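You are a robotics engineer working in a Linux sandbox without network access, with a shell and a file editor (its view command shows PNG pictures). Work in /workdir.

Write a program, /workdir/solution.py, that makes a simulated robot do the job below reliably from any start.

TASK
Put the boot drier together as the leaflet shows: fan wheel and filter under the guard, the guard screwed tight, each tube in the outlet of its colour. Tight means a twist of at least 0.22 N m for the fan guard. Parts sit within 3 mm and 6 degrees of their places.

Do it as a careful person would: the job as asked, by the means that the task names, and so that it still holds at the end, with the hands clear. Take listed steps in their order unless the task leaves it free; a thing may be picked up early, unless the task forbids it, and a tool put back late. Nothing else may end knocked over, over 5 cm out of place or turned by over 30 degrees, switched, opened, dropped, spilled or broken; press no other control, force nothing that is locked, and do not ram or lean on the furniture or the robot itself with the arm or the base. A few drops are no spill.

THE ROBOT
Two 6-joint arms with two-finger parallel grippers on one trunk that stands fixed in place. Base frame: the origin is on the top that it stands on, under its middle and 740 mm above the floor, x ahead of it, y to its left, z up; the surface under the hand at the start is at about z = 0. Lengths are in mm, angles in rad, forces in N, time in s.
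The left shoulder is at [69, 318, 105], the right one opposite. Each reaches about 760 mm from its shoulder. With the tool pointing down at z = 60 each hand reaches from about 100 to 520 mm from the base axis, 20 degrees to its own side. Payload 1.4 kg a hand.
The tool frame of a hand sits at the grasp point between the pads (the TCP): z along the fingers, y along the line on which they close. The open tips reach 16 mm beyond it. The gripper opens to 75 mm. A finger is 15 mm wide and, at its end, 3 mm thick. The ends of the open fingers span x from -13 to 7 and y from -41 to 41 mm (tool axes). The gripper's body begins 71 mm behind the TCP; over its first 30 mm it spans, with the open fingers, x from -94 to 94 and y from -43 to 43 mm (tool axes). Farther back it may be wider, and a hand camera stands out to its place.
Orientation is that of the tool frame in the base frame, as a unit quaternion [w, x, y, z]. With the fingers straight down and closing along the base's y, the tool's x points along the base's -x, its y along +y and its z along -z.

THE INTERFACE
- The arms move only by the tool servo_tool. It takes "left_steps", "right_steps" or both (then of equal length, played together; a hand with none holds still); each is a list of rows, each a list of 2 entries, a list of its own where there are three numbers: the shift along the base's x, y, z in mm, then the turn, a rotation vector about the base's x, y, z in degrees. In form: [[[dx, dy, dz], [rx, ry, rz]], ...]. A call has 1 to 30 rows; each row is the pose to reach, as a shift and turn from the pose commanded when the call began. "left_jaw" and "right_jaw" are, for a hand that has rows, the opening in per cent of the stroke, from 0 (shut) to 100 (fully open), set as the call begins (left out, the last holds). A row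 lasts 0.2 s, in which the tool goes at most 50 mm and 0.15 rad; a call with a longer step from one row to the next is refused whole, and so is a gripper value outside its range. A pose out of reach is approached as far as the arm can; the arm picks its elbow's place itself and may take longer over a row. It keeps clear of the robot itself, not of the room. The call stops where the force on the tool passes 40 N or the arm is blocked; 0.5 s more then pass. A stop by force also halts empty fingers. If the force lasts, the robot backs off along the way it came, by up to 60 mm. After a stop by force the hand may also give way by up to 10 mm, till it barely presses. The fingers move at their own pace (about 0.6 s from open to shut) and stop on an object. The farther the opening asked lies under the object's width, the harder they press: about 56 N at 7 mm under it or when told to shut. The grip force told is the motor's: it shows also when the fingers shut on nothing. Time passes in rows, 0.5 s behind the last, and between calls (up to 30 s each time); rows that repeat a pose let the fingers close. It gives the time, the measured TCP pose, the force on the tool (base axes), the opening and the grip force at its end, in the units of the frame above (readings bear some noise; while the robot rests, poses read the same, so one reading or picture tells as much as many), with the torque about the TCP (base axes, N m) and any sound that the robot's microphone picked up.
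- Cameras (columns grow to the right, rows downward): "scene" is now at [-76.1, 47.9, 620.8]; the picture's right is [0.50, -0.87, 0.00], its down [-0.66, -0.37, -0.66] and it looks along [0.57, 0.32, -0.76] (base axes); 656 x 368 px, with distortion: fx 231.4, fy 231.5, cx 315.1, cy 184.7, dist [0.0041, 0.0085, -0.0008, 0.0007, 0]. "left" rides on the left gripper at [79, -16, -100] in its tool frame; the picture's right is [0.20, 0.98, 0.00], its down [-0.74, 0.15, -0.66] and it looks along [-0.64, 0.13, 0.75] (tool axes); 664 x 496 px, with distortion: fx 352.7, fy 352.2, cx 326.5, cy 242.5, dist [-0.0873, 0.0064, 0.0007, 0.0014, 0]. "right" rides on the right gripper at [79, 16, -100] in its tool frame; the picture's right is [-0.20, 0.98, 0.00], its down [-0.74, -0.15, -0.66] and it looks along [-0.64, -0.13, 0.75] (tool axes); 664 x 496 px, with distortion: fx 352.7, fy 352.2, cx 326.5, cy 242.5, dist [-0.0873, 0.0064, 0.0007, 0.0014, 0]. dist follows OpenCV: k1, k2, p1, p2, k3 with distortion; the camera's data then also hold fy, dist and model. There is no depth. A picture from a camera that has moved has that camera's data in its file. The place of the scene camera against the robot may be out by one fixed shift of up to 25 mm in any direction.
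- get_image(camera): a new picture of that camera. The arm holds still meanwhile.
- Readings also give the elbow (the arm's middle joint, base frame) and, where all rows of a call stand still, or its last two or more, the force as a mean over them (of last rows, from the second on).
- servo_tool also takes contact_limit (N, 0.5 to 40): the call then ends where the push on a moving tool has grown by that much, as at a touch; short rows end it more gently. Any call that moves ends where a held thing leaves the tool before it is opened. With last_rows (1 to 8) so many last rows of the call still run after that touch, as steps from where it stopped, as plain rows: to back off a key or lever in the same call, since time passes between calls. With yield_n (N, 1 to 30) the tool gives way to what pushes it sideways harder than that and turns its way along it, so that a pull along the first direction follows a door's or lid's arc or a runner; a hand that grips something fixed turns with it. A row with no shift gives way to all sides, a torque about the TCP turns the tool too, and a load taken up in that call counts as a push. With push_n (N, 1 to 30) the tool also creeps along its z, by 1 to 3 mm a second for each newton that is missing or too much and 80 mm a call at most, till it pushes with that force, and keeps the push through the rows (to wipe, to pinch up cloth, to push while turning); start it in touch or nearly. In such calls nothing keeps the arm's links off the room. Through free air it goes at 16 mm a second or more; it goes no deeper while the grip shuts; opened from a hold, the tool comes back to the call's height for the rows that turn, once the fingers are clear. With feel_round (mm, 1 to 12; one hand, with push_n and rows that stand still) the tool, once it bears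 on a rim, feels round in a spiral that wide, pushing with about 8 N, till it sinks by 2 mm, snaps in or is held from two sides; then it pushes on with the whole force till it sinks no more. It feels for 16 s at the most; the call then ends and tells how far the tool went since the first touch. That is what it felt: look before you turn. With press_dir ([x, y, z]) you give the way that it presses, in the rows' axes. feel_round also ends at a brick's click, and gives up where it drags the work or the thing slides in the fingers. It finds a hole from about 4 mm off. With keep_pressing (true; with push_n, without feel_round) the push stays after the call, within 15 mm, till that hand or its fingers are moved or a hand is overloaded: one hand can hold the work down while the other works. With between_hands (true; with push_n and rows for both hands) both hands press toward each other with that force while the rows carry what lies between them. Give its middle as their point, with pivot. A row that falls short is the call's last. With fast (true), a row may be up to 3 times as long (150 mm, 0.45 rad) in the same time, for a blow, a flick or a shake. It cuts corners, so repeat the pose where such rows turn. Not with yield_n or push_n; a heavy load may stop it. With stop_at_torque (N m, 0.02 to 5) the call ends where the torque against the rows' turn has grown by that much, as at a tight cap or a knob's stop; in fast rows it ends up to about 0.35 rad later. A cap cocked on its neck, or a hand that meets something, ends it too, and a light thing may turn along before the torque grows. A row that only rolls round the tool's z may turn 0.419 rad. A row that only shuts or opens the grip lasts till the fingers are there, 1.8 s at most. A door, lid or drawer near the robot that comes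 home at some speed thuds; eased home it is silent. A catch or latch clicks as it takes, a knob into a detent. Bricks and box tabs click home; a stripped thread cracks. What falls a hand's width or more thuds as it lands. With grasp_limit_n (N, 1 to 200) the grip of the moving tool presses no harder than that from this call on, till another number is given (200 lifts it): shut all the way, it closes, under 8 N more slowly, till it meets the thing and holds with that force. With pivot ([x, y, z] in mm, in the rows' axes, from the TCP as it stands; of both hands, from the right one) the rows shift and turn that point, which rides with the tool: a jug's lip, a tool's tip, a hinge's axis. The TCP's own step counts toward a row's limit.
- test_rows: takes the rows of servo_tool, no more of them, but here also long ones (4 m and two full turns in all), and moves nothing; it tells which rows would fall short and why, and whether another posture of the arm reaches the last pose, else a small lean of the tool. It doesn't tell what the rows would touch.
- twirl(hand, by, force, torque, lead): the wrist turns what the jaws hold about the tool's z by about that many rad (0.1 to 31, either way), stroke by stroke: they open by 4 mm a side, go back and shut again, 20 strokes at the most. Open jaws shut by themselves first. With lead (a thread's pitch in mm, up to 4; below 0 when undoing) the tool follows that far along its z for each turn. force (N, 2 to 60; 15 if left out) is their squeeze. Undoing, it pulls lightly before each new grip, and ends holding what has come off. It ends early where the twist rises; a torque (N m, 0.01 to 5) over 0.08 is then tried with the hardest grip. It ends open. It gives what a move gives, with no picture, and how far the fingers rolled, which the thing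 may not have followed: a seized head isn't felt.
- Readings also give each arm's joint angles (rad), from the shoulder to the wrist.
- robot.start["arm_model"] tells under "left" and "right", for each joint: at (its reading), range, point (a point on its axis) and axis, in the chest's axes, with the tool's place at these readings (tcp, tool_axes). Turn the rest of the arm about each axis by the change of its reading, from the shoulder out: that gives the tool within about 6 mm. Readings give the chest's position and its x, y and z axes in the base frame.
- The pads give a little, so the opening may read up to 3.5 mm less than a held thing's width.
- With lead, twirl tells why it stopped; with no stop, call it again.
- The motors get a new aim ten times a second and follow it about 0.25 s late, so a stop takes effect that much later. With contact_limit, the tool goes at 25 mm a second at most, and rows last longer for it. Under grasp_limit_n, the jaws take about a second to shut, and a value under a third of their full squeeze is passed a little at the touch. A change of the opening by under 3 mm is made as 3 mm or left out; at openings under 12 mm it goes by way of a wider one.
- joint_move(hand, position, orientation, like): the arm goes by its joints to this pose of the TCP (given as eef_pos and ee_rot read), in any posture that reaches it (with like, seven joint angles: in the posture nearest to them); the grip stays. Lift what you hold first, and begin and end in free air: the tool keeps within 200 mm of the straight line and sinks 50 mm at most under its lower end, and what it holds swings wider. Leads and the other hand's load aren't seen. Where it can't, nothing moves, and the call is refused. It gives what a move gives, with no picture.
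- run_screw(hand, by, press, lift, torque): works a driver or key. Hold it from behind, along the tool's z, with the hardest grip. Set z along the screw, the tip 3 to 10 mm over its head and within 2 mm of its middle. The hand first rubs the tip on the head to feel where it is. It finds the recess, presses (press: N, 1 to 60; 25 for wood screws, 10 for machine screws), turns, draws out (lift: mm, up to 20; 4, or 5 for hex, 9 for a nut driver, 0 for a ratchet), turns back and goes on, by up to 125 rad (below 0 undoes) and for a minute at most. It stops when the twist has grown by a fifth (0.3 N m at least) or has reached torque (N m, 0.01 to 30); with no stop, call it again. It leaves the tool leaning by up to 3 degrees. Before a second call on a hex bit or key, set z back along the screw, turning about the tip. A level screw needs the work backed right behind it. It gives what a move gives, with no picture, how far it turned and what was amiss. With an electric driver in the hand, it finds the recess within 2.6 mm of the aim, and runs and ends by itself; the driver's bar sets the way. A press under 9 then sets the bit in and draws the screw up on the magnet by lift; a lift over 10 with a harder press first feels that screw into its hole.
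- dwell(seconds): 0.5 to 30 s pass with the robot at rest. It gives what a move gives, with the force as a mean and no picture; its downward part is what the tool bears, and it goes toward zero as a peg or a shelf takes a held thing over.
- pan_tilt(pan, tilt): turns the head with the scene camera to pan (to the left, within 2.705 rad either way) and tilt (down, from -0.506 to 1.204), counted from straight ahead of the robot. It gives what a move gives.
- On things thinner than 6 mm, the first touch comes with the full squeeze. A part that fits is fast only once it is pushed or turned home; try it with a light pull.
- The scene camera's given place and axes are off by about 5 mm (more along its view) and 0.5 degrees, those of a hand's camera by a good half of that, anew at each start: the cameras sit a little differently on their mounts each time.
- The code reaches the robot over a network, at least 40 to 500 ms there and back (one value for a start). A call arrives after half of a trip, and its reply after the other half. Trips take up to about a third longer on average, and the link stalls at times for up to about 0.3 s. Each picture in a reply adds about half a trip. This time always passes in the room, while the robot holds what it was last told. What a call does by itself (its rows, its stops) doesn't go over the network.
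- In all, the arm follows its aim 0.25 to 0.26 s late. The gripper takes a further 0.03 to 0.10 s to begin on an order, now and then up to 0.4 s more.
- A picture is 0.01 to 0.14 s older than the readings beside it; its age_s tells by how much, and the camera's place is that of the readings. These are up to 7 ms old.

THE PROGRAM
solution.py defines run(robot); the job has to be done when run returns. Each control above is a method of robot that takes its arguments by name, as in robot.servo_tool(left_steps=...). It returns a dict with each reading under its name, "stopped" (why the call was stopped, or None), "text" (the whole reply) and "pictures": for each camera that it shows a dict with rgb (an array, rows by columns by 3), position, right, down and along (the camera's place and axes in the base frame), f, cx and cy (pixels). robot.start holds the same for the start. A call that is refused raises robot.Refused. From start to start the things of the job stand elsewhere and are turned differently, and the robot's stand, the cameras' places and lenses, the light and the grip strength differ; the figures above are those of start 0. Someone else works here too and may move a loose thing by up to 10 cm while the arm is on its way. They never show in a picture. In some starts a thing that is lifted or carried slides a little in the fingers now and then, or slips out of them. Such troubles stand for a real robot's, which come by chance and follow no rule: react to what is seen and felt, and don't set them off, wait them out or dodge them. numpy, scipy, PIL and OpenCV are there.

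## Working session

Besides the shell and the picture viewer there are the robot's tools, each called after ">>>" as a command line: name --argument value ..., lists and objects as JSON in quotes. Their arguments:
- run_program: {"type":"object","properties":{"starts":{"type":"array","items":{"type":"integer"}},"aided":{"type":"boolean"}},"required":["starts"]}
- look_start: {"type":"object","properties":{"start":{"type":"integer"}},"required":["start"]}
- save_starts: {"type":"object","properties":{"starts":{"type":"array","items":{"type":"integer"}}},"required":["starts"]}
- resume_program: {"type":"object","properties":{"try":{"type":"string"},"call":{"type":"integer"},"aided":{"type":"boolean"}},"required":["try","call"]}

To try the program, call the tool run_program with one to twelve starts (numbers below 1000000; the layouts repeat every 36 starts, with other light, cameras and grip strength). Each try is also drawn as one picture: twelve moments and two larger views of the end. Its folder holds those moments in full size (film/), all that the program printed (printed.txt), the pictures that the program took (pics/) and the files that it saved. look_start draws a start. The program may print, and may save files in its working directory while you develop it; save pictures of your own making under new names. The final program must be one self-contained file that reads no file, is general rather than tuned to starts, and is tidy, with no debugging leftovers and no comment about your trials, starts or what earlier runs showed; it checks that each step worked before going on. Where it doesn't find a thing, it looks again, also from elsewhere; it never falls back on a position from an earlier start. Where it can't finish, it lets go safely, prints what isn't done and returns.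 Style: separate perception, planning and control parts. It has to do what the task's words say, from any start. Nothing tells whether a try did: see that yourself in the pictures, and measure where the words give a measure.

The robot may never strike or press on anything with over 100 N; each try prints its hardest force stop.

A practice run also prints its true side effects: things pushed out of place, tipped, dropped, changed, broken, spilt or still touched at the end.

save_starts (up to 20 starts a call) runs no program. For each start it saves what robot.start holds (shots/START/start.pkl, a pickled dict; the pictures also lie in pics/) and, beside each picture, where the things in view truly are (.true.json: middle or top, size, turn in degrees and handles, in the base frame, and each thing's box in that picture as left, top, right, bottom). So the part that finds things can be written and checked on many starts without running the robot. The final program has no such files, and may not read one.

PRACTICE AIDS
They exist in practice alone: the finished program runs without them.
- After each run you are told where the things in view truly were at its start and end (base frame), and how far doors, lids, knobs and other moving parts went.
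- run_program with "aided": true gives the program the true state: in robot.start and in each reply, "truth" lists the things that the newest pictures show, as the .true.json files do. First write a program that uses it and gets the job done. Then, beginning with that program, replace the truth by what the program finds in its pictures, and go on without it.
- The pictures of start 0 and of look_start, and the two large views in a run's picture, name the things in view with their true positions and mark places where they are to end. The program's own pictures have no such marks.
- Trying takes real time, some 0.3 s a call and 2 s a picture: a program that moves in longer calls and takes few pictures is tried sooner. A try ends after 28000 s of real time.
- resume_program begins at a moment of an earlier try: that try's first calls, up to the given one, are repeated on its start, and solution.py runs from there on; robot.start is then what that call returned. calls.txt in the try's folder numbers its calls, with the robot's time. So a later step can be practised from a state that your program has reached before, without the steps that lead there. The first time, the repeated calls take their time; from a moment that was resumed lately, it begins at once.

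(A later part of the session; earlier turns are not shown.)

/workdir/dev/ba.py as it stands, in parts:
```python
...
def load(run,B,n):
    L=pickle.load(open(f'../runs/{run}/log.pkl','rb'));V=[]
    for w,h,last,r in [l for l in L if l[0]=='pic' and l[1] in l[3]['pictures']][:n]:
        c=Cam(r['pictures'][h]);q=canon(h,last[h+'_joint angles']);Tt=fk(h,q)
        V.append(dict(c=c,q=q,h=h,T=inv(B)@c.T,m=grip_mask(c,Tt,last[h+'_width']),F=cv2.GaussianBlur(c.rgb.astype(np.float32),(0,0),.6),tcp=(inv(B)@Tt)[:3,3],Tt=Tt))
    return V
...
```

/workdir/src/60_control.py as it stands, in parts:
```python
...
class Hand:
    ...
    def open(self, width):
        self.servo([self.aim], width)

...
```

>>> run_program --starts '[49,44,70,58,47,60,62,46,42,43,68,66]' --aided true

```text
start 49: the program ran to its end; ended at 637 s after 390 calls; force stops 0; side effects: none; picture: runs/021_start49/film.png
truly, at the start (base frame, mm): fan wheel middle [402.0, 382.0, 10.0], turned -159.0 degrees; air filter middle [370.0, 280.0, 6.0], turned -131.0 degrees; charcoal pot middle [567.0, 403.0, 15.0], turned -146.0 degrees; charcoal pot middle [296.0, 307.0, 15.0], turned -163.0 degrees; glove tube middle [774.0, 444.0, 45.0], turned -155.0 degrees; glove nozzle middle [148.0, 81.0, 42.0], turned -123.0 degrees; boot tube middle [808.0, 371.0, 60.0], turned -155.0 degrees; boot nozzle middle [215.0, 37.0, 37.0], turned -123.0 degrees; boot tube middle [744.0, 342.0, 60.0], turned -155.0 degrees; boot nozzle middle [176.0, -21.0, 37.0], turned -123.0 degrees; glove tube middle [710.0, 414.0, 45.0], turned -155.0 degrees; glove nozzle middle [109.0, 23.0, 42.0], turned -123.0 degrees; fan guard middle [293.0, 217.0, 10.0], turned -128.0 degrees; nozzle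 holder middle [162.0, 30.0, 11.0], turned -123.0 degrees; leaflet middle [701.0, 31.0, 133.0], turned -137.0 degrees
truly, at the end (base frame, mm): air filter middle [466.0, 198.0, 72.0], turned -151.0 degrees; charcoal pot middle [519.0, 298.0, 60.0], turned -153.0 degrees; charcoal pot middle [366.0, 145.0, 60.0], turned 164.0 degrees; glove tube middle [385.0, 81.0, 80.0], turned 153.0 degrees; glove nozzle middle [385.0, 81.0, 135.0], turned -86.0 degrees; boot tube middle [430.0, 125.0, 95.0], turned 174.0 degrees; boot nozzle middle [430.0, 126.0, 160.0], turned -86.0 degrees; boot tube middle [540.0, 234.0, 95.0], turned -144.0 degrees; boot nozzle middle [539.0, 234.0, 160.0], turned -45.0 degrees; glove tube middle [583.0, 278.0, 80.0], turned -171.0 degrees; glove nozzle middle [583.0, 279.0, 135.0], turned -37.0 degrees; fan guard middle [466.0, 198.0, 71.0], turned -135.0 degrees; blower base middle [466.0, 198.0, 35.0], turned -135.0 degrees; nozzle holder middle [162.0, 30.0, 11.0], turned -123.0 degrees; leaflet middle [701.0, 31.0, 133.0], turned -137.0 degrees
calls 391 mishaps {'charcoal pot is not where it was': 1, 'blower base is not where it was': 1, 'se is out of reach': 1}

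start 44: the program ran to its end; ended at 670 s after 360 calls; force stops 0; side effects: none; picture: runs/021_start44/film.png
truly, at the start (base frame, mm): fan wheel middle [399.0, 393.0, 10.0], turned -126.0 degrees; air filter middle [345.0, 326.0, 6.0], turned -131.0 degrees; charcoal pot middle [486.0, 465.0, 15.0], turned -138.0 degrees; charcoal pot middle [193.0, 239.0, 15.0], turned -147.0 degrees; glove tube middle [703.0, 441.0, 45.0], turned -113.0 degrees; glove nozzle middle [155.0, 74.0, 42.0], turned -124.0 degrees; boot tube middle [777.0, 410.0, 60.0], turned -113.0 degrees; boot nozzle middle [221.0, 30.0, 37.0], turned -124.0 degrees; boot tube middle [750.0, 345.0, 60.0], turned -113.0 degrees; boot nozzle middle [182.0, -29.0, 37.0], turned -124.0 degrees; glove tube middle [676.0, 376.0, 45.0], turned -113.0 degrees; glove nozzle middle [116.0, 16.0, 42.0], turned -124.0 degrees; fan guard middle [295.0, 257.0, 10.0], turned -131.0 degrees; blower base middle [431.0, 233.0, 35.0], turned -135.0 degrees; leaflet middle [539.0, -65.0, 133.0], turned -149.0 degrees; tube board middle [727.0, 393.0, 11.0], turned -113.0 degrees
truly, at the end (base frame, mm): air filter middle [432.0, 233.0, 72.0], turned -147.0 degrees; charcoal pot middle [485.0, 333.0, 60.0], turned -154.0 degrees; charcoal pot middle [332.0, 180.0, 60.0], turned -162.0 degrees; glove tube middle [351.0, 116.0, 80.0], turned -156.0 degrees; glove nozzle middle [350.0, 116.0, 135.0], turned -85.0 degrees; boot tube middle [395.0, 161.0, 95.0], turned -144.0 degrees; boot nozzle middle [396.0, 161.0, 160.0], turned -85.0 degrees; boot tube middle [504.0, 270.0, 95.0], turned -115.0 degrees; boot nozzle middle [505.0, 270.0, 160.0], turned -45.0 degrees; glove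 tube middle [549.0, 314.0, 80.0], turned -106.0 degrees; glove nozzle middle [548.0, 314.0, 135.0], turned -45.0 degrees; fan guard middle [432.0, 233.0, 71.0], turned 143.0 degrees; leaflet middle [539.0, -65.0, 133.0], turned -149.0 degrees; blower base middle [432.0, 233.0, 35.0], turned -135.0 degrees; nozzle holder middle [168.0, 23.0, 11.0], turned -124.0 degrees
calls 361 mishaps {}

start 70: the program ran to its end; ended at 787 s after 419 calls; force stops 0; side effects: none; picture: runs/021_start70/film.png
truly, at the start (base frame, mm): fan wheel middle [484.0, -336.0, 10.0], turned 113.0 degrees; air filter middle [354.0, -259.0, 6.0], turned 142.0 degrees; charcoal pot middle [497.0, -424.0, 15.0], turned 121.0 degrees; charcoal pot middle [389.0, -168.0, 15.0], turned 155.0 degrees; glove tube middle [570.0, -618.0, 45.0], turned 149.0 degrees; glove nozzle middle [244.0, -49.0, 42.0], turned 100.0 degrees; boot tube middle [528.0, -686.0, 60.0], turned 149.0 degrees; boot nozzle middle [166.0, -63.0, 37.0], turned 100.0 degrees; boot tube middle [468.0, -650.0, 60.0], turned 149.0 degrees; boot nozzle middle [153.0, 6.0, 37.0], turned 100.0 degrees; glove tube middle [510.0, -581.0, 45.0], turned 149.0 degrees; glove nozzle middle [232.0, 20.0, 42.0], turned 100.0 degrees; fan guard middle [459.0, -245.0, 10.0], turned 136.0 degrees; leaflet middle [105.0, -603.0, 133.0], turned 139.0 degrees; blower base middle [304.0, -361.0, 35.0], turned 135.0 degrees; tube board middle [519.0, -634.0, 11.0], turned 149.0 degrees
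truly, at the end (base frame, mm): air filter middle [292.0, -411.0, 72.0], turned 117.0 degrees; charcoal pot middle [213.0, -330.0, 60.0], turned 164.0 degrees; charcoal pot middle [402.0, -433.0, 60.0], turned 134.0 degrees; glove tube middle [156.0, -367.0, 80.0], turned -130.0 degrees; glove nozzle middle [244.0, -49.0, 42.0], turned 100.0 degrees; boot tube middle [528.0, -686.0, 60.0], turned 149.0 degrees; boot nozzle middle [166.0, -63.0, 37.0], turned 100.0 degrees; boot tube middle [468.0, -650.0, 60.0], turned 149.0 degrees; boot nozzle middle [153.0, 6.0, 37.0], turned 100.0 degrees; glove tube middle [481.0, -335.0, 35.0], turned 177.0 degrees; glove nozzle middle [232.0, 20.0, 42.0], turned 100.0 degrees; fan guard middle [292.0, -410.0, 71.0], turned 111.0 degrees; blower base middle [292.0, -410.0, 35.0], turned 152.0 degrees; nozzle holder middle [199.0, -22.0, 11.0], turned 100.0 degrees; leaflet middle [105.0, -603.0, 133.0], turned 139.0 degrees
Stopped because the arm finds no free way. Not done: glove tube, boot tube, boot tube, glove nozzle, glove nozzle, boot nozzle, boot nozzle.
calls 420 mishaps {'glove tube does not sit in its place': 1, 'glove tube is nowhere to be seen': 5, 'arm finds no free way': 1}

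start 58: the program ran to its end; ended at 636 s after 348 calls; force stops 0; side effects: none; picture: runs/021_start58/film.png
truly, at the start (base frame, mm): fan wheel middle [346.0, 403.0, 10.0], turned -108.0 degrees; air filter middle [356.0, 308.0, 6.0], turned -138.0 degrees; charcoal pot middle [460.0, 415.0, 15.0], turned -117.0 degrees; charcoal pot middle [301.0, 238.0, 15.0], turned -127.0 degrees; glove tube middle [745.0, 476.0, 45.0], turned -152.0 degrees; glove nozzle middle [107.0, 149.0, 42.0], turned -131.0 degrees; boot tube middle [782.0, 405.0, 60.0], turned -152.0 degrees; boot nozzle middle [166.0, 96.0, 37.0], turned -131.0 degrees; boot tube middle [720.0, 372.0, 60.0], turned -152.0 degrees; boot nozzle middle [120.0, 43.0, 37.0], turned -131.0 degrees; glove tube middle [683.0, 443.0, 45.0], turned -152.0 degrees; glove nozzle middle [60.0, 96.0, 42.0], turned -131.0 degrees; fan guard middle [256.0, 297.0, 10.0], turned -136.0 degrees; leaflet middle [567.0, 39.0, 133.0], turned -131.0 degrees
truly, at the end (base frame, mm): air filter middle [432.0, 233.0, 72.0], turned -140.0 degrees; charcoal pot middle [485.0, 333.0, 60.0], turned -125.0 degrees; charcoal pot middle [331.0, 180.0, 60.0], turned -128.0 degrees; glove tube middle [351.0, 117.0, 80.0], turned 151.0 degrees; glove nozzle middle [351.0, 117.0, 135.0], turned 175.0 degrees; boot tube middle [395.0, 161.0, 95.0], turned 175.0 degrees; boot nozzle middle [395.0, 161.0, 160.0], turned -95.0 degrees; boot tube middle [504.0, 270.0, 95.0], turned -144.0 degrees; boot nozzle middle [504.0, 270.0, 160.0], turned -45.0 degrees; glove tube middle [549.0, 314.0, 80.0], turned -156.0 degrees; glove nozzle middle [549.0, 314.0, 135.0], turned -96.0 degrees; fan guard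 middle [431.0, 233.0, 71.0], turned -165.0 degrees; blower base middle [431.0, 233.0, 35.0], turned -135.0 degrees; leaflet middle [567.0, 39.0, 133.0], turned -131.0 degrees; nozzle holder middle [113.0, 96.0, 11.0], turned -131.0 degrees
calls 349 mishaps {}

start 47: the program ran to its end; ended at 596 s after 356 calls; force stops 0; side effects: none; picture: runs/021_start47/film.png
truly, at the start (base frame, mm): fan wheel middle [421.0, 422.0, 10.0], turned -131.0 degrees; air filter middle [327.0, 341.0, 6.0], turned -156.0 degrees; charcoal pot middle [578.0, 418.0, 15.0], turned -130.0 degrees; charcoal pot middle [210.0, 151.0, 15.0], turned -157.0 degrees; glove tube middle [720.0, 473.0, 45.0], turned -135.0 degrees; glove nozzle middle [231.0, 59.0, 42.0], turned -121.0 degrees; boot tube middle [776.0, 416.0, 60.0], turned -135.0 degrees; boot nozzle middle [299.0, 18.0, 37.0], turned -121.0 degrees; boot tube middle [726.0, 367.0, 60.0], turned -135.0 degrees; boot nozzle middle [263.0, -42.0, 37.0], turned -121.0 degrees; glove tube middle [670.0, 424.0, 45.0], turned -135.0 degrees; glove nozzle middle [194.0, -1.0, 42.0], turned -121.0 degrees; fan guard middle [263.0, 247.0, 10.0], turned -149.0 degrees; nozzle holder middle [247.0, 8.0, 11.0], turned -121.0 degrees; leaflet middle [656.0, 42.0, 133.0], turned -124.0 degrees
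truly, at the end (base frame, mm): air filter middle [432.0, 234.0, 72.0], turned -179.0 degrees; charcoal pot middle [484.0, 333.0, 60.0], turned -142.0 degrees; charcoal pot middle [332.0, 181.0, 60.0], turned -133.0 degrees; glove tube middle [351.0, 116.0, 80.0], turned 176.0 degrees; glove nozzle middle [350.0, 116.0, 135.0], turned -95.0 degrees; boot tube middle [395.0, 161.0, 95.0], turned 174.0 degrees; boot nozzle middle [396.0, 161.0, 160.0], turned -94.0 degrees; boot tube middle [503.0, 270.0, 95.0], turned -135.0 degrees; boot nozzle middle [504.0, 271.0, 160.0], turned -54.0 degrees; glove tube middle [548.0, 314.0, 80.0], turned -143.0 degrees; glove nozzle middle [548.0, 315.0, 135.0], turned -45.0 degrees; fan guard middle [431.0, 234.0, 71.0], turned -144.0 degrees; blower base middle [431.0, 234.0, 35.0], turned -135.0 degrees; nozzle holder middle [247.0, 9.0, 11.0], turned -121.0 degrees; leaflet middle [656.0, 42.0, 133.0], turned -124.0 degrees
calls 357 mishaps {}

start 60: the program ran to its end; ended at 710 s after 359 calls; force stops 0; side effects: none; picture: runs/021_start60/film.png
truly, at the start (base frame, mm): fan wheel middle [388.0, 403.0, 10.0], turned -162.0 degrees; air filter middle [348.0, 301.0, 6.0], turned -138.0 degrees; charcoal pot middle [480.0, 459.0, 15.0], turned -112.0 degrees; charcoal pot middle [263.0, 106.0, 15.0], turned -119.0 degrees; glove nozzle middle [128.0, 181.0, 42.0], turned -147.0 degrees; boot nozzle middle [172.0, 114.0, 37.0], turned -147.0 degrees; boot tube middle [708.0, 349.0, 60.0], turned -150.0 degrees; boot nozzle middle [113.0, 76.0, 37.0], turned -147.0 degrees; glove tube middle [668.0, 418.0, 45.0], turned -150.0 degrees; glove nozzle middle [70.0, 143.0, 42.0], turned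 -147.0 degrees; fan guard middle [242.0, 286.0, 10.0], turned -134.0 degrees; blower base middle [431.0, 233.0, 35.0], turned -135.0 degrees; leaflet middle [495.0, -10.0, 133.0], turned -146.0 degrees; nozzle holder middle [121.0, 129.0, 11.0], turned -147.0 degrees; tube board middle [719.0, 401.0, 11.0], turned -150.0 degrees
truly, at the end (base frame, mm): air filter middle [432.0, 233.0, 72.0], turned -144.0 degrees; charcoal pot middle [485.0, 333.0, 60.0], turned -122.0 degrees; charcoal pot middle [332.0, 181.0, 60.0], turned -99.0 degrees; glove tube middle [351.0, 116.0, 80.0], turned 163.0 degrees; glove nozzle middle [351.0, 117.0, 135.0], turned -45.0 degrees; boot tube middle [395.0, 160.0, 95.0], turned -171.0 degrees; boot nozzle middle [396.0, 160.0, 160.0], turned -115.0 degrees; boot tube middle [504.0, 269.0, 95.0], turned -135.0 degrees; boot nozzle middle [505.0, 269.0, 160.0], turned -35.0 degrees; glove tube middle [549.0, 314.0, 80.0], turned -157.0 degrees; glove nozzle middle [549.0, 314.0, 135.0], turned -135.0 degrees; fan guard middle [431.0, 233.0, 71.0], turned -156.0 degrees; leaflet middle [495.0, -10.0, 133.0], turned -146.0 degrees; blower base middle [431.0, 233.0, 35.0], turned -135.0 degrees; nozzle holder middle [120.0, 129.0, 11.0], turned -147.0 degrees
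calls 360 mishaps {}

start 62: the program ran to its end; ended at 612 s after 365 calls; force stops 0; side effects: none; picture: runs/021_start62/film.png
truly, at the start (base frame, mm): fan wheel middle [377.0, 423.0, 10.0], turned -144.0 degrees; air filter middle [352.0, 334.0, 6.0], turned -142.0 degrees; charcoal pot middle [483.0, 442.0, 15.0], turned -101.0 degrees; charcoal pot middle [187.0, 238.0, 15.0], turned -171.0 degrees; glove tube middle [674.0, 470.0, 45.0], turned -125.0 degrees; glove nozzle middle [309.0, 33.0, 42.0], turned -143.0 degrees; boot tube middle [740.0, 424.0, 60.0], turned -125.0 degrees; boot nozzle middle [357.0, -31.0, 37.0], turned -143.0 degrees; boot tube middle [700.0, 367.0, 60.0], turned -125.0 degrees; boot nozzle middle [300.0, -73.0, 37.0], turned -143.0 degrees; glove tube middle [634.0, 412.0, 45.0], turned -125.0 degrees; glove nozzle middle [253.0, -9.0, 42.0], turned -143.0 degrees; fan guard middle [283.0, 272.0, 10.0], turned -137.0 degrees; nozzle holder middle [305.0, -20.0, 11.0], turned -143.0 degrees
truly, at the end (base frame, mm): air filter middle [432.0, 234.0, 72.0], turned -159.0 degrees; charcoal pot middle [485.0, 333.0, 60.0], turned -114.0 degrees; charcoal pot middle [332.0, 180.0, 60.0], turned 149.0 degrees; glove tube middle [350.0, 117.0, 80.0], turned -171.0 degrees; glove nozzle middle [351.0, 117.0, 135.0], turned -125.0 degrees; boot tube middle [396.0, 161.0, 95.0], turned -171.0 degrees; boot nozzle middle [504.0, 270.0, 160.0], turned -95.0 degrees; boot tube middle [504.0, 270.0, 95.0], turned -125.0 degrees; boot nozzle middle [397.0, 161.0, 160.0], turned -105.0 degrees; glove tube middle [550.0, 314.0, 80.0], turned -135.0 degrees; glove nozzle middle [550.0, 314.0, 135.0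], turned -76.0 degrees; fan guard middle [432.0, 234.0, 71.0], turned -124.0 degrees; nozzle holder middle [304.0, -20.0, 11.0], turned -143.0 degrees; blower base middle [432.0, 234.0, 35.0], turned -135.0 degrees; leaflet middle [641.0, 93.0, 133.0], turned -135.0 degrees
calls 366 mishaps {}

start 46: the program ran to its end; ended at 721 s after 414 calls; force stops 0; side effects: none; picture: runs/021_start46/film.png
truly, at the start (base frame, mm): fan wheel middle [377.0, 414.0, 10.0], turned -155.0 degrees; air filter middle [314.0, 356.0, 6.0], turned -114.0 degrees; charcoal pot middle [455.0, 471.0, 15.0], turned -149.0 degrees; charcoal pot middle [178.0, 234.0, 15.0], turned -169.0 degrees; glove tube middle [635.0, 544.0, 45.0], turned -102.0 degrees; glove nozzle middle [195.0, 110.0, 42.0], turned -145.0 degrees; boot tube middle [713.0, 527.0, 60.0], turned -102.0 degrees; boot nozzle middle [241.0, 45.0, 37.0], turned -145.0 degrees; boot tube middle [699.0, 459.0, 60.0], turned -102.0 degrees; boot nozzle middle [184.0, 5.0, 37.0], turned -145.0 degrees; glove tube middle [620.0, 475.0, 45.0], turned -102.0 degrees; glove nozzle middle [138.0, 70.0, 42.0], turned -145.0 degrees; fan guard middle [251.0, 269.0, 10.0], turned -138.0 degrees; blower base middle [431.0, 233.0, 35.0], turned -135.0 degrees; nozzle holder middle [189.0, 57.0, 11.0], turned -145.0 degrees; leaflet middle [640.0, 52.0, 133.0], turned -129.0 degrees
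truly, at the end (base frame, mm): air filter middle [431.0, 232.0, 72.0], turned -145.0 degrees; charcoal pot middle [484.0, 332.0, 60.0], turned -164.0 degrees; charcoal pot middle [331.0, 179.0, 60.0], turned 153.0 degrees; glove tube middle [350.0, 115.0, 80.0], turned -154.0 degrees; glove nozzle middle [350.0, 115.0, 135.0], turned -125.0 degrees; boot tube middle [395.0, 159.0, 95.0], turned -144.0 degrees; boot nozzle middle [503.0, 268.0, 160.0], turned -95.0 degrees; boot tube middle [503.0, 268.0, 95.0], turned -126.0 degrees; boot nozzle middle [395.0, 159.0, 160.0], turned -105.0 degrees; glove tube middle [548.0, 313.0, 80.0], turned -117.0 degrees; glove nozzle middle [549.0, 313.0, 135.0], turned -75.0 degrees; fan guard middle [431.0, 233.0, 71.0], turned 114.0 degrees; blower base middle [431.0, 233.0, 35.0], turned -135.0 degrees; nozzle holder middle [189.0, 57.0, 11.0], turned -145.0 degrees; leaflet middle [640.0, 52.0, 133.0], turned -129.0 degrees
calls 415 mishaps {'fan wheel is not where it was': 1}

start 42: the program ran to its end; ended at 694 s after 378 calls; force stops 0; side effects: none; picture: runs/021_start42/film.png
truly, at the start (base frame, mm): fan wheel middle [256.0, -225.0, 10.0], turned -57.0 degrees; air filter middle [309.0, -290.0, 6.0], turned -33.0 degrees; charcoal pot middle [222.0, -172.0, 15.0], turned -22.0 degrees; charcoal pot middle [577.0, -358.0, 15.0], turned -24.0 degrees; glove tube middle [108.0, -64.0, 45.0], turned -30.0 degrees; glove nozzle middle [655.0, -423.0, 42.0], turned -22.0 degrees; boot tube middle [148.0, 5.0, 60.0], turned -30.0 degrees; boot nozzle middle [685.0, -349.0, 37.0], turned -22.0 degrees; boot tube middle [209.0, -30.0, 60.0], turned -30.0 degrees; boot nozzle middle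 [750.0, -375.0, 37.0], turned -22.0 degrees; glove tube middle [169.0, -99.0, 45.0], turned -30.0 degrees; fan guard middle [355.0, -399.0, 10.0], turned -29.0 degrees; blower base middle [403.0, -205.0, 35.0], turned -45.0 degrees; leaflet middle [596.0, -37.0, 133.0], turned -40.0 degrees; nozzle holder middle [702.0, -399.0, 11.0], turned -22.0 degrees; tube board middle [158.0, -47.0, 11.0], turned -30.0 degrees
truly, at the end (base frame, mm): air filter middle [403.0, -205.0, 72.0], turned -17.0 degrees; charcoal pot middle [456.0, -305.0, 60.0], turned -61.0 degrees; charcoal pot middle [303.0, -152.0, 60.0], turned 10.0 degrees; glove tube middle [323.0, -87.0, 80.0], turned -64.0 degrees; glove nozzle middle [323.0, -87.0, 135.0], turned 35.0 degrees; boot tube middle [476.0, -241.0, 95.0], turned -96.0 degrees; boot nozzle middle [368.0, -132.0, 160.0], turned -4.0 degrees; boot tube middle [367.0, -132.0, 95.0], turned -61.0 degrees; boot nozzle middle [476.0, -241.0, 160.0], turned -15.0 degrees; glove tube middle [520.0, -285.0, 80.0], turned -92.0 degrees; glove nozzle middle [520.0, -285.0, 135.0], turned 6.0 degrees; fan guard middle [403.0, -205.0, 71.0], turned -46.0 degrees; blower base middle [403.0, -205.0, 35.0], turned -45.0 degrees; leaflet middle [596.0, -37.0, 133.0], turned -40.0 degrees; tube board middle [158.0, -48.0, 11.0], turned -30.0 degrees
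calls 379 mishaps {'boot tube stays on the rim': 1}

start 43: the program ran to its end; ended at 2508 s after 1166 calls; force stops 0; side effects: none; picture: runs/021_start43/film.png
truly, at the start (base frame, mm): fan wheel middle [217.0, -98.0, 10.0], turned -38.0 degrees; air filter middle [289.0, -225.0, 6.0], turned -40.0 degrees; charcoal pot middle [194.0, -200.0, 15.0], turned -85.0 degrees; charcoal pot middle [422.0, -293.0, 15.0], turned -19.0 degrees; glove tube middle [96.0, 36.0, 45.0], turned -36.0 degrees; glove nozzle middle [611.0, -403.0, 42.0], turned -7.0 degrees; boot tube middle [143.0, 100.0, 60.0], turned -36.0 degrees; boot nozzle middle [621.0, -323.0, 37.0], turned -7.0 degrees; boot tube middle [200.0, 59.0, 60.0], turned -36.0 degrees; boot nozzle middle [691.0, -332.0, 37.0], turned -7.0 degrees; glove tube middle [152.0, -6.0, 45.0], turned -36.0 degrees; glove nozzle middle [681.0, -411.0, 42.0], turned -7.0 degrees; fan guard middle [351.0, -314.0, 10.0], turned -34.0 degrees; blower base middle [403.0, -134.0, 35.0], turned -45.0 degrees; nozzle holder middle [651.0, -367.0, 11.0], turned -7.0 degrees; tube board middle [148.0, 47.0, 11.0], turned -36.0 degrees
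truly, at the end (base frame, mm): air filter middle [404.0, -133.0, 72.0], turned -58.0 degrees; charcoal pot middle [457.0, -233.0, 60.0], turned -92.0 degrees; charcoal pot middle [304.0, -81.0, 60.0], turned 2.0 degrees; glove tube middle [323.0, -16.0, 80.0], turned -78.0 degrees; glove nozzle middle [324.0, -16.0, 135.0], turned 45.0 degrees; boot tube middle [368.0, -60.0, 95.0], turned -76.0 degrees; boot nozzle middle [368.0, -60.0, 160.0], turned 36.0 degrees; boot tube middle [477.0, -169.0, 95.0], turned -83.0 degrees; boot nozzle middle [478.0, -169.0, 160.0], turned 16.0 degrees; glove tube middle [521.0, -214.0, 80.0], turned -110.0 degrees; glove nozzle middle [521.0, -214.0, 135.0], turned 2.0 degrees; fan guard middle [404.0, -133.0, 71.0], turned -18.0 degrees; blower base middle [404.0, -133.0, 35.0], turned -45.0 degrees; tube board middle [148.0, 47.0, 11.0], turned -36.0 degrees; leaflet middle [698.0, -4.0, 133.0], turned -39.0 degrees
calls 1167 mishaps {'air filter is not where it was': 1, 'fan guard does not get tight': 1}

start 68: the program ran to its end; ended at 647 s after 352 calls; force stops 0; side effects: none; picture: runs/021_start68/film.png
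truly, at the start (base frame, mm): fan wheel middle [263.0, -198.0, 10.0], turned -66.0 degrees; air filter middle [313.0, -253.0, 6.0], turned -45.0 degrees; charcoal pot middle [177.0, -166.0, 15.0], turned -30.0 degrees; charcoal pot middle [283.0, -337.0, 15.0], turned -58.0 degrees; glove tube middle [166.0, 125.0, 45.0], turned -63.0 degrees; glove nozzle middle [549.0, -477.0, 42.0], turned -6.0 degrees; boot tube middle [238.0, 161.0, 60.0], turned -63.0 degrees; boot nozzle middle [556.0, -397.0, 37.0], turned -6.0 degrees; boot tube middle [269.0, 99.0, 60.0], turned -63.0 degrees; boot nozzle middle [626.0, -404.0, 37.0], turned -6.0 degrees; glove tube middle [198.0, 63.0, 45.0], turned -63.0 degrees; glove nozzle middle [618.0, -483.0, 42.0], turned -6.0 degrees; fan guard middle [381.0, -291.0, 10.0], turned -40.0 degrees; tube board middle [218.0, 112.0, 11.0], turned -63.0 degrees; leaflet middle [659.0, 24.0, 133.0], turned -61.0 degrees; blower base middle [403.0, -134.0, 35.0], turned -45.0 degrees
truly, at the end (base frame, mm): air filter middle [404.0, -134.0, 72.0], turned -36.0 degrees; charcoal pot middle [456.0, -234.0, 60.0], turned -61.0 degrees; charcoal pot middle [303.0, -81.0, 60.0], turned 0.0 degrees; glove tube middle [322.0, -16.0, 80.0], turned -81.0 degrees; glove nozzle middle [322.0, -16.0, 135.0], turned 55.0 degrees; boot tube middle [367.0, -62.0, 95.0], turned -95.0 degrees; boot nozzle middle [366.0, -62.0, 160.0], turned 45.0 degrees; boot tube middle [476.0, -170.0, 95.0], turned -125.0 degrees; boot nozzle middle [476.0, -170.0, 160.0], turned 15.0 degrees; glove tube middle [520.0, -214.0, 80.0], turned -107.0 degrees; glove nozzle middle [520.0, -215.0, 135.0], turned 25.0 degrees; fan guard middle [403.0, -134.0,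 71.0], turned -66.0 degrees; tube board middle [217.0, 111.0, 11.0], turned -63.0 degrees; blower base middle [403.0, -134.0, 35.0], turned -45.0 degrees; leaflet middle [659.0, 24.0, 133.0], turned -61.0 degrees
calls 353 mishaps {}

start 66: the program ran to its end; ended at 604 s after 353 calls; force stops 0; side effects: none; picture: runs/021_start66/film.png
truly, at the start (base frame, mm): fan wheel middle [212.0, -110.0, 10.0], turned -71.0 degrees; air filter middle [291.0, -225.0, 6.0], turned -45.0 degrees; charcoal pot middle [199.0, -203.0, 15.0], turned -17.0 degrees; charcoal pot middle [273.0, -336.0, 15.0], turned -53.0 degrees; glove tube middle [117.0, 131.0, 45.0], turned -77.0 degrees; glove nozzle middle [556.0, -381.0, 42.0], turned -74.0 degrees; boot tube middle [194.0, 150.0, 60.0], turned -77.0 degrees; boot nozzle middle [633.0, -359.0, 37.0], turned -74.0 degrees; boot tube middle [211.0, 82.0, 60.0], turned -77.0 degrees; boot nozzle middle [652.0, -427.0, 37.0], turned -74.0 degrees; glove tube middle [133.0, 63.0, 45.0], turned -77.0 degrees; glove nozzle middle [575.0, -448.0, 42.0], turned -74.0 degrees; fan guard middle [363.0, -296.0, 10.0], turned -18.0 degrees; tube board middle [164.0, 106.0, 11.0], turned -77.0 degrees; leaflet middle [642.0, -35.0, 133.0], turned -40.0 degrees; blower base middle [403.0, -134.0, 35.0], turned -45.0 degrees
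truly, at the end (base frame, mm): air filter middle [403.0, -134.0, 72.0], turned -33.0 degrees; charcoal pot middle [457.0, -234.0, 60.0], turned -17.0 degrees; charcoal pot middle [304.0, -81.0, 60.0], turned 2.0 degrees; glove tube middle [322.0, -17.0, 80.0], turned -117.0 degrees; glove nozzle middle [322.0, -17.0, 135.0], turned -25.0 degrees; boot tube middle [477.0, -170.0, 95.0], turned -155.0 degrees; boot nozzle middle [367.0, -61.0, 160.0], turned -25.0 degrees; boot tube middle [367.0, -61.0, 95.0], turned -112.0 degrees; boot nozzle middle [477.0, -171.0, 160.0], turned -45.0 degrees; glove tube middle [520.0, -215.0, 80.0], turned -144.0 degrees; glove nozzle middle [520.0, -215.0, 135.0], turned -44.0 degrees; fan guard middle [403.0, -134.0, 71.0], turned 4.0 degrees; tube board middle [163.0, 106.0, 11.0], turned -77.0 degrees; blower base middle [403.0, -134.0, 35.0], turned -45.0 degrees; leaflet middle [642.0, -35.0, 133.0], turned -40.0 degrees
calls 354 mishaps {}
```

```bash
cd /workdir && cat > dev/sum.sh <<'E'
#!/bin/bash
# sum.sh RUN starts... : one line per part that had anything odd (ALL=1: all)
r=$1;shift
for s in "$@"; do echo "#### $s"; grep -E "^(==|  [a-zA-Z]|!!|cpu|    unfound \['|    freer|    held False|[A-Za-z]*Error|[0-9]+ pic)" /workdir/runs/${r}_start$s/notes.txt | grep -v "entry\|range" | cut -c1-170 | tr -s ' ' | sed 's/\[ /[/g;s/ T\[[^ ]* [^ ]* \([^]]*\)\]/ T\1/' | awk '/^[0-9]+ pic/{n=$1;next} /^==/{printf "\n@%s",n} /^!!|freer|held F/{printf "@%s",n} {printf "%s;",$0}' | if [ -z "$ALL" ]; then grep -E "bearings|!!|STIR|freer|held F|wound|Error|recheck"; else cat; fi; done
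E
dev/sum.sh 021 70 43 49 42 | cut -c1-900
cat > dev/mv.py <<'E'
"""mv.py RUN [name]: when a thing truly moved."""
import sys,pickle,glob,numpy as np
L=pickle.load(open(glob.glob(f'/workdir/runs/{sys.argv[1]}')[0]+'/log.pkl','rb'));nm=(sys.argv[2:] or ['blower base'])[0];last=None
for n,(k,kw,r) in enumerate(L):
    t=sorted((t['centre'],t['yaw'] if nm=='blower base' else t['tilt']) for t in r.get('truth',[]) if t['name']==nm)
    if t and (last is None or any(min(np.abs(np.r_[a[0],a[1]]-np.r_[b[0],b[1]]).max() for b in last)>2.5 for a in t)): print(n,t);last=t
E
python dev/mv.py 021_start70
```

```text
#### 70
 bearings shift[0.6 0.8] blba[0. 0.]-0 le[-17. -2.]-0 tubo[-1. -2.]0 noho[-0. 4.]-1;
@53== fan guard cost 1.26 tilt 0.00 h 18.50; sw 4.99; pr 4.12 T3.8 0; pr 3.82 T2.8 1; placed [-0.6 -0.5 3.5] 0.60 T2.8 0; wound 13.10 [0.58, 0.54, 0.56, 0.71] 0.11; tightened True [0. -0.1 -4.1] 0.60 T-5.2 0;
@203== glove tube cost 3.16 tilt 40.00 h 68.13; sw 14.79; pr 1.19 T0.4 0; misplaced [0. 0. 0.] 0.00 T0.4 0;@217!! MISHAP the glove tube does not sit in its place; resurvey 0.63 0.62 [0.7 -0.5 0.4];@250!! MISHAP the glove tube is nowhere to be seen;@280!! MISHAP the glove tube is nowhere to be seen;@312!! MISHAP the glove tube is nowhere to be seen;@340!! MISHAP the glove tube is nowhere to be seen;@364 freer 0 0.91;@382!! MISHAP the glove tube is nowhere to be seen; found [407.5 -501.5 42.1] [0. -0. 1.];
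@402== glove tube cost 0.89 tilt 10.00 h 53.94;@404 freer 1.87 2.72;@412!! MISHAP the arm finds no free way;cpu 76.91;
#### 43
 bearings shift[-0.7 -0.3] blba[0. 0.]-0 le[-4. 8.]-2 tubo[-1. 2.]-1 noho[2. -1.]-0;
@36== air filter cost 1.40 tilt 10.00 h 20.83;@38!! MISHAP the air filter is not where it was; found [223.4 -160.2 -0. ] [0. -0. 1.];
@65== fan guard cost 2.09 tilt 0.00 h 18.50; sw 3.77; pr 1.55 T0.6 0; placed [0.2 -0. 1.2] 2.02 T0.6 0; wound 25.05 [0.04, 0.25, 0.25, 0.37] 0.76;@87!! MISHAP the fan guard does not get tight; wound 0.17 [0.0, 0.0, 0.77, 1.04] 0; tightened True [-0.1 0.1 -5.1] 0.57 T-5.3 0;
@1059== boot tube cost 0.03 tilt 20.00 h 68.76;@1061 freer 2.42 2.53;@1064 freer 1.40 1.53; sw 9.09; pr 1.47 T0.3 0; placed [-0.2 -0.8 1.2] 0.24 T0.3 0;
#### 49
 bearings shift[1.9 2.2] blba[0. 0.]-0 le[-19. -9.]-3 tubo[1. -2.]-0 noho[-2. -1.]-0;
@55== fan guard cost 1.53 tilt 0.00 h 18.50; sw 3.04; pr 1.34 T0.6 0; placed [-0.3 0.4 1. ] 1.02 T0.6 0; wound 12.77 [0.1, 0.21, 0.76, 0.83] 0.14; tightened True [-0.2 0.1 -4.9] 1.07 T-5.4 0;
@144== charcoal pot cost 0.80 tilt 20.00 h 30.58; sw 1.20; pr 1.24 T0.1 1;@166 freer 0.71 2.59; placed [-0.6 -0. 2. ] 1.22 T0.1 0;
@166== charcoal pot cost 0.82 tilt 20.00 h 30.58;@168!! MISHAP the charcoal pot is not where it was;
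@191== glove tube cost 0.59 tilt 50.00 h 52.57;@205 freer 0.60 0.78; resurvey 0.66 0.65 [0.3 0.9 0.1];@213!! MISHAP the blower base is not where it was; sw 3.55; pr 0.93 T0.1 1; placed [0.2 -0.2 1.2] 0.17 T0.1 0;
@225== glove tube cost 1.18 tilt 65.00 h 65.38;@230!! MISHAP a pose is out of reach; sw 9.11; pr 1.67 T0.1 1; placed [0.4 -0.9 -1.3] 2.19 T0.1 0;
@314== glove nozzle cost 0.34 tilt 20.00 h 42.58;@316 freer 4.37 4.58; sw 3.21; pr 1.81 T0.2 2; placed [0.3 -1.3 0.4] 0.55 T0.1 0;
#### 42
 bearings shift[-1.6 -3.2] blba[0. 0.]0 le[1. 6.]-3 tubo[0. 1.]-0 noho[2. -0.]0;
@36== air filter cost 1.41 tilt 10.00 h 20.83; sw 2.71; STIRRED 2.52 T2.1 1; pr 2.73 T2.1 1; pr 2.55 T2.1 1; placed [0.8 0.1 1.4] 1.54 T1.1 2;
@60== fan guard cost 1.59 tilt 0.00 h 18.50; sw 3.65; pr 3.41 T3.6 0; pr 3.69 T2.6 1; placed [0.2 1.1 2.2] 2.09 T2.6 6; wound 13.61 [0.08, 0.15, 0.71, 0.61] 0.14; tightened True [-0.1 -0.1 -7.9] 1.62 T-5.4 0;
@200== glove tube cost 0.04 tilt 20.00 h 53.76; sw 10.75; pr 1.84 T0.2 0;@220 freer 4.12 4.30; placed [-0.1 -0.4 0.8] 0.37 T0.2 0;
@257== boot tube cost 0.07 tilt 20.00 h 68.76; sw 24.52; STIRRED 24.52 T20.2 3;@269!! MISHAP the boot tube stays on the rim; sw 9.29; pr 6.44 T1.2 3; pr 6.33 T0.2 2; placed [-0.3 -0.6 1.8] 0.36 T0.2 0;
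0 [([304.0, -361.0, 35.0], 135.0)]
243 [([308.0, -389.0, 35.0], 141.0)]
331 [([298.0, -401.0, 35.0], 147.0)]
333 [([292.0, -410.0, 35.0], 152.0)]
```

```bash
cd /workdir && awk '/^212 /,/^246 /' runs/021_start70/notes.txt | cut -c1-170; python dev/replay.py 021_start70 209 217 225 229 >/dev/null
```

```text
212 pic right
    slack 1 [0.96, 0.95]
    held True [-2.1  0.1  2.3] [-0.  -2.7  0.1]
    cam [-0.2 -0.2  0.5] [-0.1 -0.  -0. ] botu:1.8
213 servo 20r [-377.9  331.6   37.2]  t 367.90 p [190.1, -283.6, 141.2] F [-0.4, 1.8, -2.1] Tz -0.05 w 27.90 g 38.70 
214 pic right
    slack 1 [0.82, 0.97]
    slack 4 [0.96, 0.95]
    held True [ 0.3 -0.2  0.2] [-0.6  1.8 -0.5]
    cam [-1.3  1.3 -0.1] [-0.1 -0.3 -0. ] blba:1.8 glno:1.6 bono:1.6 bono:1.6 fagu:1.5 chpo:1.8 chpo:1.7
215 servo 1r [-2.5 -1.4 -4.4]  t 369.70 p [187.0, -284.2, 136.6] F [0.8, 1.1, 1.9] Tz -0.05 w 27.90 g 39.30 
216 servo 1r [-1.2  1.2 -0.2]  t 370.70 p [185.5, -283.2, 135.9] F [-0.1, 1.4, -1.2] Tz -0.03 w 27.90 g 39.10 
217 pic right
    slack 1 [0.98, 0.95]
    held True [-0.1  0.1  0.1] [-0.1 -0.   0. ]
    cam [-0.7  0.1 -0.1] [-0.1 -0.2 -0.1] blba:1.7 glno:1.6 glno:1.5 bono:1.6 bono:1.5 fagu:1.5 chpo:1.7 chpo:1.7
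  entry 8.00 [-0.9  0.   0.5] 24.18
218 servo 22r [ -6.4  -3.7 -12.3]  t 376.90 p [180.9, -284.6, 125.4] F [0.2, 0.3, 0.5] Tz -0.03 w 27.90 g 39.10 
  sw 14.79
219 servo 13r [  1.9   0.5 -14.7]  t 380.30 p [181.1, -284.4, 111.7] F [-0.6, 1.4, 2.1] Tz -0.04 w 27.90 g 39.00 
  pr 1.19 T[ 1.8 -0.8  0.4] 0
220 servo 1r [0. 0. 0.] {'right_jaw': 57.2} t 381.40 p [181.5, -285.6, 111.3] F [-0.1, 1.4, 1.9] Tz -0.03 w 42.80 g 0.10 
  misplaced [0. 0. 0.] 0.00 T[ 1.8 -0.8  0.4] 0
!! MISHAP the glove tube does not sit in its place
221 servo 1r [ 1.7 -0.8  2.3]  t 382.80 p [181.5, -285.6, 111.3] F [0.3, -1.0, 1.5] Tz -0.01 w 42.80 g 0.10 
222 servo 1r [0. 0. 0.] {'right_jaw': 70.4} t 383.70 p [181.5, -285.5, 111.2] F [-0.1, 0.1, -0.4] Tz -0.04 w 53.00 g 0.10 
223 servo 5r [ 0.4  0.2 24.9]  t 385.40 p [182.2, -285.8, 135.3] F [0.5, -0.2, -1.8] Tz -0.03 w 53.00 g 0.10 
224 servo 16r [ 106.7 -104.4  239.9] {'right_jaw': 100.0} t 390.20 p [287.3, -388.8, 376.1] F [0.9, 0.9, 4.0] Tz -0.04 w 75.00 g 0.10 
225 servo 15r [ -76.6 -142.2  -41.5] {'right_jaw': 100.0} t 393.90 p [210.8, -530.2, 335.4] F [0.8, 1.1, 0.0] Tz 0.00 w 75.00 g 0.10 
226 pic scene
227 servo 24r [ 25.1 578.8  17.1] {'right_jaw': 100.0} t 399.90 p [235.1, 45.5, 350.8] F [-1.3, -4.3, -6.4] Tz 0.08 w 75.00 g 0.20 
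228 pic scene
  resurvey 0.63 0.62 [ 0.7 -0.5  0.4]
229 servo 17r [ -16.3 -368.7 -186.6] {'right_jaw': 100.0} t 405.20 p [219.9, -320.7, 165.3] F [-0.9, 1.3, -1.1] Tz -0.01 w 75.00 g 0.10 
230 pic right
    cam [0.1 0.  0.5] [ 0.2  0.  -0.1] blba:2.0 fagu:1.7 chpo:1.7 chpo:1.7
231 servo 4r [ 36.4 -16.5 -44.2] {'right_jaw': 100.0} t 407.50 p [256.0, -338.6, 121.7] F [0.7, 1.1, 0.8] Tz -0.02 w 75.00 g 0.10 
232 pic right
    cam [-0.2 -0.  -1.1] [ 0.  -0.2  0. ] blba:1.8 fagu:1.7 chpo:1.8 chpo:1.7
233 servo 12r [ -44.2 -193.7  213.4] {'right_jaw': 100.0} t 412.10 p [212.8, -531.3, 333.4] F [-1.1, 1.0, -4.7] Tz 0.02 w 75.00 g 0.10 
234 pic scene
235 servo 24r [ 24.5 579.1  17.7] {'right_jaw': 100.0} t 418.30 p [237.8, 44.5, 351.3] F [1.2, 3.9, 5.3] Tz -0.02 w 75.00 g 0.00 
236 pic scene
237 servo 19r [ 202.9 -382.4 -222.3] {'right_jaw': 100.0} t 423.90 p [440.7, -334.9, 132.4] F [1.9, 1.1, 1.8] Tz -0.01 w 75.00 g 0.10 
238 pic right
239 servo 8r [-98.5 135.3  -0.7] {'right_jaw': 100.0} t 426.70 p [342.8, -199.8, 127.4] F [2.0, 1.0, 1.0] Tz 0.01 w 75.00 g 0.00 
240 pic right
241 servo 8r [-183.7  -21.3    1.6] {'right_jaw': 100.0} t 429.40 p [161.0, -220.6, 129.3] F [1.0, 0.1, 1.0] Tz -0.02 w 75.00 g 0.00 
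242 pic right
243 servo 15r [  31.5 -242.3    1.1] {'right_jaw': 100.0} t 434.00 p [190.4, -461.7, 130.6] F [1.5, -2.4, 2.4] Tz 0.05 w 75.00 g 0.10 
244 pic right
245 servo 22r [381.4 -91.5 -55.7] {'right_jaw': 100.0} t 440.00 p [570.5, -557.8, 75.7] F [1.3, -0.4, 2.8] Tz -0.06 w 75.00 g 0.10 
246 pic right
```

View /workdir/pics/a.png

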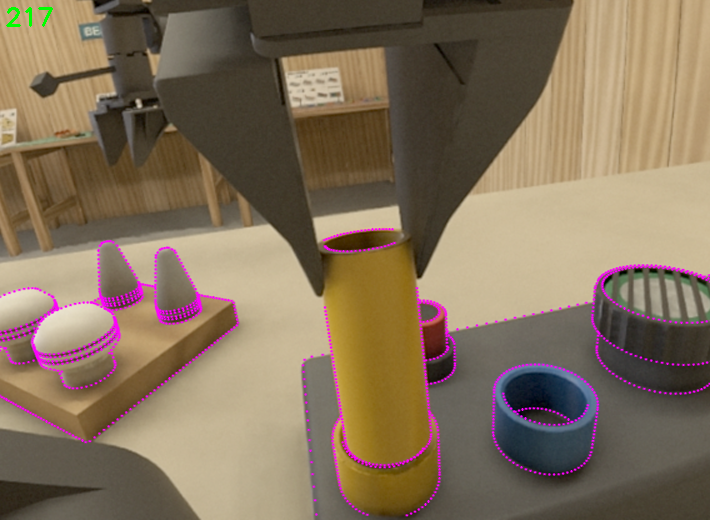

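```bash
cd /workdir && cat > dev/tw.py <<'E'
import sys,pickle,glob,numpy as np
L=pickle.load(open(f'/workdir/runs/{sys.argv[1]}/log.pkl','rb'));a,b=map(int,sys.argv[2:4]);o=[]
for n,(k,kw,r) in enumerate(L):
    if a<=n<=b and k=='servo_tool':
        h='left' if 'left_steps' in kw else 'right'
        g=[t for t in r.get('truth',[]) if t['name']=='fan guard']
        o.append(f"{n}:{'J' if h+'_jaw' in kw else ''}{kw[h+'_steps'][-1][1][2]:.0f}/{r[h+'_torque'][2]:.2f}/{r[h+'_grip_force']:.0f}/{g[0]['yaw'] if g else 0:.0f}")
print(' '.join(o))
E
python dev/tw.py 021_start43 135 260; awk '/^201 /,/^208 /' runs/021_start49/notes.txt | cut -c1-170;  awk '/^227 /,/^238 /' runs/021_start49/notes.txt | cut -c1-170; python dev/replay.py 021_start49 166 168 203 205 >/dev/null
```

```text
135:J0/0.00/0/147 136:23/-0.01/0/147 137:J0/-0.06/35/147 138:-24/0.05/35/124 139:1/-0.02/35/124 140:J0/0.03/0/124 141:24/-0.04/0/124 142:J0/0.00/35/124 143:-24/0.06/34/101 144:1/0.01/34/101 145:J0/0.05/0/101 146:23/-0.01/0/101 147:J0/-0.12/34/100 148:-24/0.08/34/77 149:1/-0.02/35/77 150:J0/0.00/0/77 151:24/-0.05/0/77 152:J0/0.02/35/77 153:-24/0.06/36/54 154:1/-0.02/35/54 155:J0/-0.03/0/54 156:23/-0.03/0/54 157:J0/-0.04/34/55 158:-24/0.02/34/32 159:1/-0.03/34/32 160:J0/-0.04/0/32 161:23/-0.03/0/32 162:J0/-0.01/35/31 163:-24/0.04/34/8 164:1/-0.04/34/8 165:J0/-0.01/0/8 166:23/-0.04/0/8 167:J0/-0.01/35/8 168:-24/0.07/35/-15 169:1/-0.01/35/-15 170:J0/0.02/0/-15 171:23/-0.02/0/-15 172:J0/-0.05/34/-15 173:-24/0.01/34/-37 174:1/-0.04/34/-38 175:J0/-0.01/0/-38 176:23/-0.01/0/-38 177:J0/-0.05/34/-38 178:-24/0.03/34/-60 179:1/0.05/34/-60 180:J0/-0.03/0/-60 181:23/0.00/0/-60 182:J0/-0.04/34/-60 183:-24/0.06/34/-83 184:1/-0.02/34/-83 185:J0/0.01/0/-83 186:23/-0.02/0/-83 187:J0/-0.02/33/-83 188:-24/0.08/34/-106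 189:1/0.02/34/-106 190:J0/0.01/0/-106 191:23/-0.08/0/-106 192:J0/0.00/35/-106 193:-24/0.08/34/-129 194:1/-0.01/35/-129 195:J0/0.03/0/-129 196:23/-0.03/0/-129 197:J0/-0.04/34/-129 198:-24/-0.02/35/-152 199:1/-0.06/35/-152 200:J0/0.04/0/-152 201:23/-0.01/0/-152 202:J0/-0.04/34/-152 203:-24/0.07/34/-175 204:1/0.04/34/-175 205:J0/0.02/0/-176 206:23/-0.06/0/-176 207:J0/0.00/35/-176 208:-24/0.10/35/161 209:1/-0.04/34/161 210:J0/0.02/0/161 211:23/-0.04/0/161 212:J0/-0.01/34/161 213:-8/0.08/34/155 214:1/-0.05/34/155 215:J0/0.00/0/155 216:7/-0.01/0/155 217:J0/0.00/35/155 218:-8/0.06/35/148 219:1/0.03/35/148 220:J0/0.01/0/148 221:7/0.00/0/148 222:J0/0.04/35/148 223:-8/0.09/35/141 224:1/0.02/35/141 225:J0/-0.01/0/141 226:7/-0.06/0/141 227:J0/0.00/34/141 228:-8/0.06/34/134 229:1/0.04/35/134 230:J0/-0.01/0/134 231:7/-0.03/0/134 232:J0/-0.06/34/134 233:-8/0.06/34/127 234:1/-0.01/34/127 235:J0/0.02/0/127 236:7/-0.05/0/127 237:J0/0.00/33/127 238:-8/0.07/34/120 239:1/-0.02/33/120 240:J0/-0.01/0/120 241:7/0.00/0/120 242:J0/0.03/35/121 243:-8/0.06/35/113 244:1/0.00/35/113 245:J0/0.02/0/113 246:7/0.01/0/113 247:J0/-0.04/35/113 248:-8/0.05/35/106 249:0/0.00/35/106 250:J0/0.03/0/106 251:8/0.00/0/106 252:J0/-0.04/35/106 253:-8/0.09/35/99 254:1/-0.02/35/99 255:J0/0.00/0/100 256:7/-0.04/0/100 257:J0/-0.03/35/100 258:-8/0.06/34/93 259:1/0.00/34/93 260:J0/0.02/0/93
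201 servo 1r [0. 0. 0.] {'grasp_limit_n': 40, 'left_jaw': 0.0} t 304.30 p [706.8, 426.5, 91.4] F [-8.0, -2.3, -1.8] Tz 0.00 w 29.20 g 38.80 
202 servo 5r [ 0.2  2.4 27.7]  t 305.90 p [706.6, 426.1, 119.2] F [-5.4, -1.4, -1.5] Tz 0.00 w 29.20 g 39.10 
203 pic left
    slack 1 [0.94, 0.98]
    held True [-1.7 -0.8 -1.7] [ 0.3  0.1 -0.8]
    cam [-1.  -0.1 -0.4] [0.1 0.1 0.1] botu:1.8 botu:1.8
204 servo 15r [-123.4 -145.9   34.5]  t 309.90 p [583.2, 282.9, 152.2] F [3.7, 0.3, 1.0] Tz 0.00 w 29.20 g 38.10 
205 pic left
    slack 1 [1.0, 0.97]
    held True [ 0.1 -0.1 -0.1] [0.2 0.3 0.2]
    freer 0.60 0.78
    cam [ 7.7  3.  -1.4] [-0.3 -3.  -0.2] blba:0.5 gltu:1.0 botu:1.0 botu:1.4
206 servo 15r [-284.8  159.9  184. ]  t 314.20 p [302.1, 439.0, 335.0] F [-0.5, -0.2, 0.8] Tz -0.05 w 29.20 g 37.70 
207 pic scene
208 servo 20r [ -62.9 -488.    17.2]  t 319.30 p [236.0, -45.7, 353.8] F [1.4, -0.5, 1.9] Tz 0.02 w 29.20 g 38.40 
227 pic left
    cam [-0.5 -0.6  0.2] [-0.1 -0.  -0.1] gltu:1.8[0.7 1.9 0. ] botu:1.8[ 1.1  2.1 -0. ]
228 servo 1r [10.3  5.9 -7. ]  t 351.50 p [740.4, 447.9, 134.6] F [-10.2, -2.8, -0.9] Tz 0.00 w 47.80 g 0.10 
229 servo 2r [ 18.6   5.  -19.8] {'contact_limit': 20} t 353.20 p [760.7, 452.0, 115.1] F [-8.2, -2.6, -0.7] Tz 0.01 w 47.80 g 0.00 
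230 pic left
    cam [-2.3 -0.4 -0.4] [-0.  -0.2 -0.1] gltu:1.6[ 1.5  0.3 -0. ] botu:1.8
231 servo 1r [4.1 1.2 0.2]  t 354.40 p [765.1, 451.2, 113.5] F [-12.2, -2.4, -1.4] Tz -0.03 w 47.80 g 0.10 
232 servo 1r [-1.5  1.6 -1.3]  t 355.30 p [763.5, 455.0, 105.5] F [3.5, -0.2, 0.8] Tz 0.02 w 47.80 g 0.00 
233 servo 1r [-0.1 -1.   4.1]  t 356.20 p [762.4, 454.9, 107.0] F [-10.0, -2.5, -1.4] Tz 0.03 w 47.80 g 0.00 
234 servo 1r [ 0.7 -0.9  3. ]  t 357.00 p [763.8, 453.7, 119.1] F [1.3, 0.5, 0.4] Tz 0.01 w 47.80 g 0.10 
235 servo 1r [0. 0. 0.] {'grasp_limit_n': 40, 'left_jaw': 0.0} t 358.40 p [764.5, 453.9, 122.5] F [0.6, -0.7, 0.6] Tz 0.01 w 28.40 g 37.00 
!! MISHAP a pose is out of reach
236 servo 1r [2.1 0.7 5.5]  t 359.20 p [764.8, 454.0, 123.0] F [-8.4, -1.6, -0.4] Tz -0.04 w 28.40 g 36.90 
237 servo 5r [-1.1 -0.1 26.4]  t 360.80 p [763.0, 454.6, 136.0] F [-9.6, -2.4, -1.8] Tz 0.00 w 28.40 g 36.30 
238 servo 30r [-390.2 -382.2   36.1]  t 367.70 p [374.7, 72.8, 186.0] F [-1.0, 0.1, 0.8] Tz -0.03 w 28.40 g 36.70 
```

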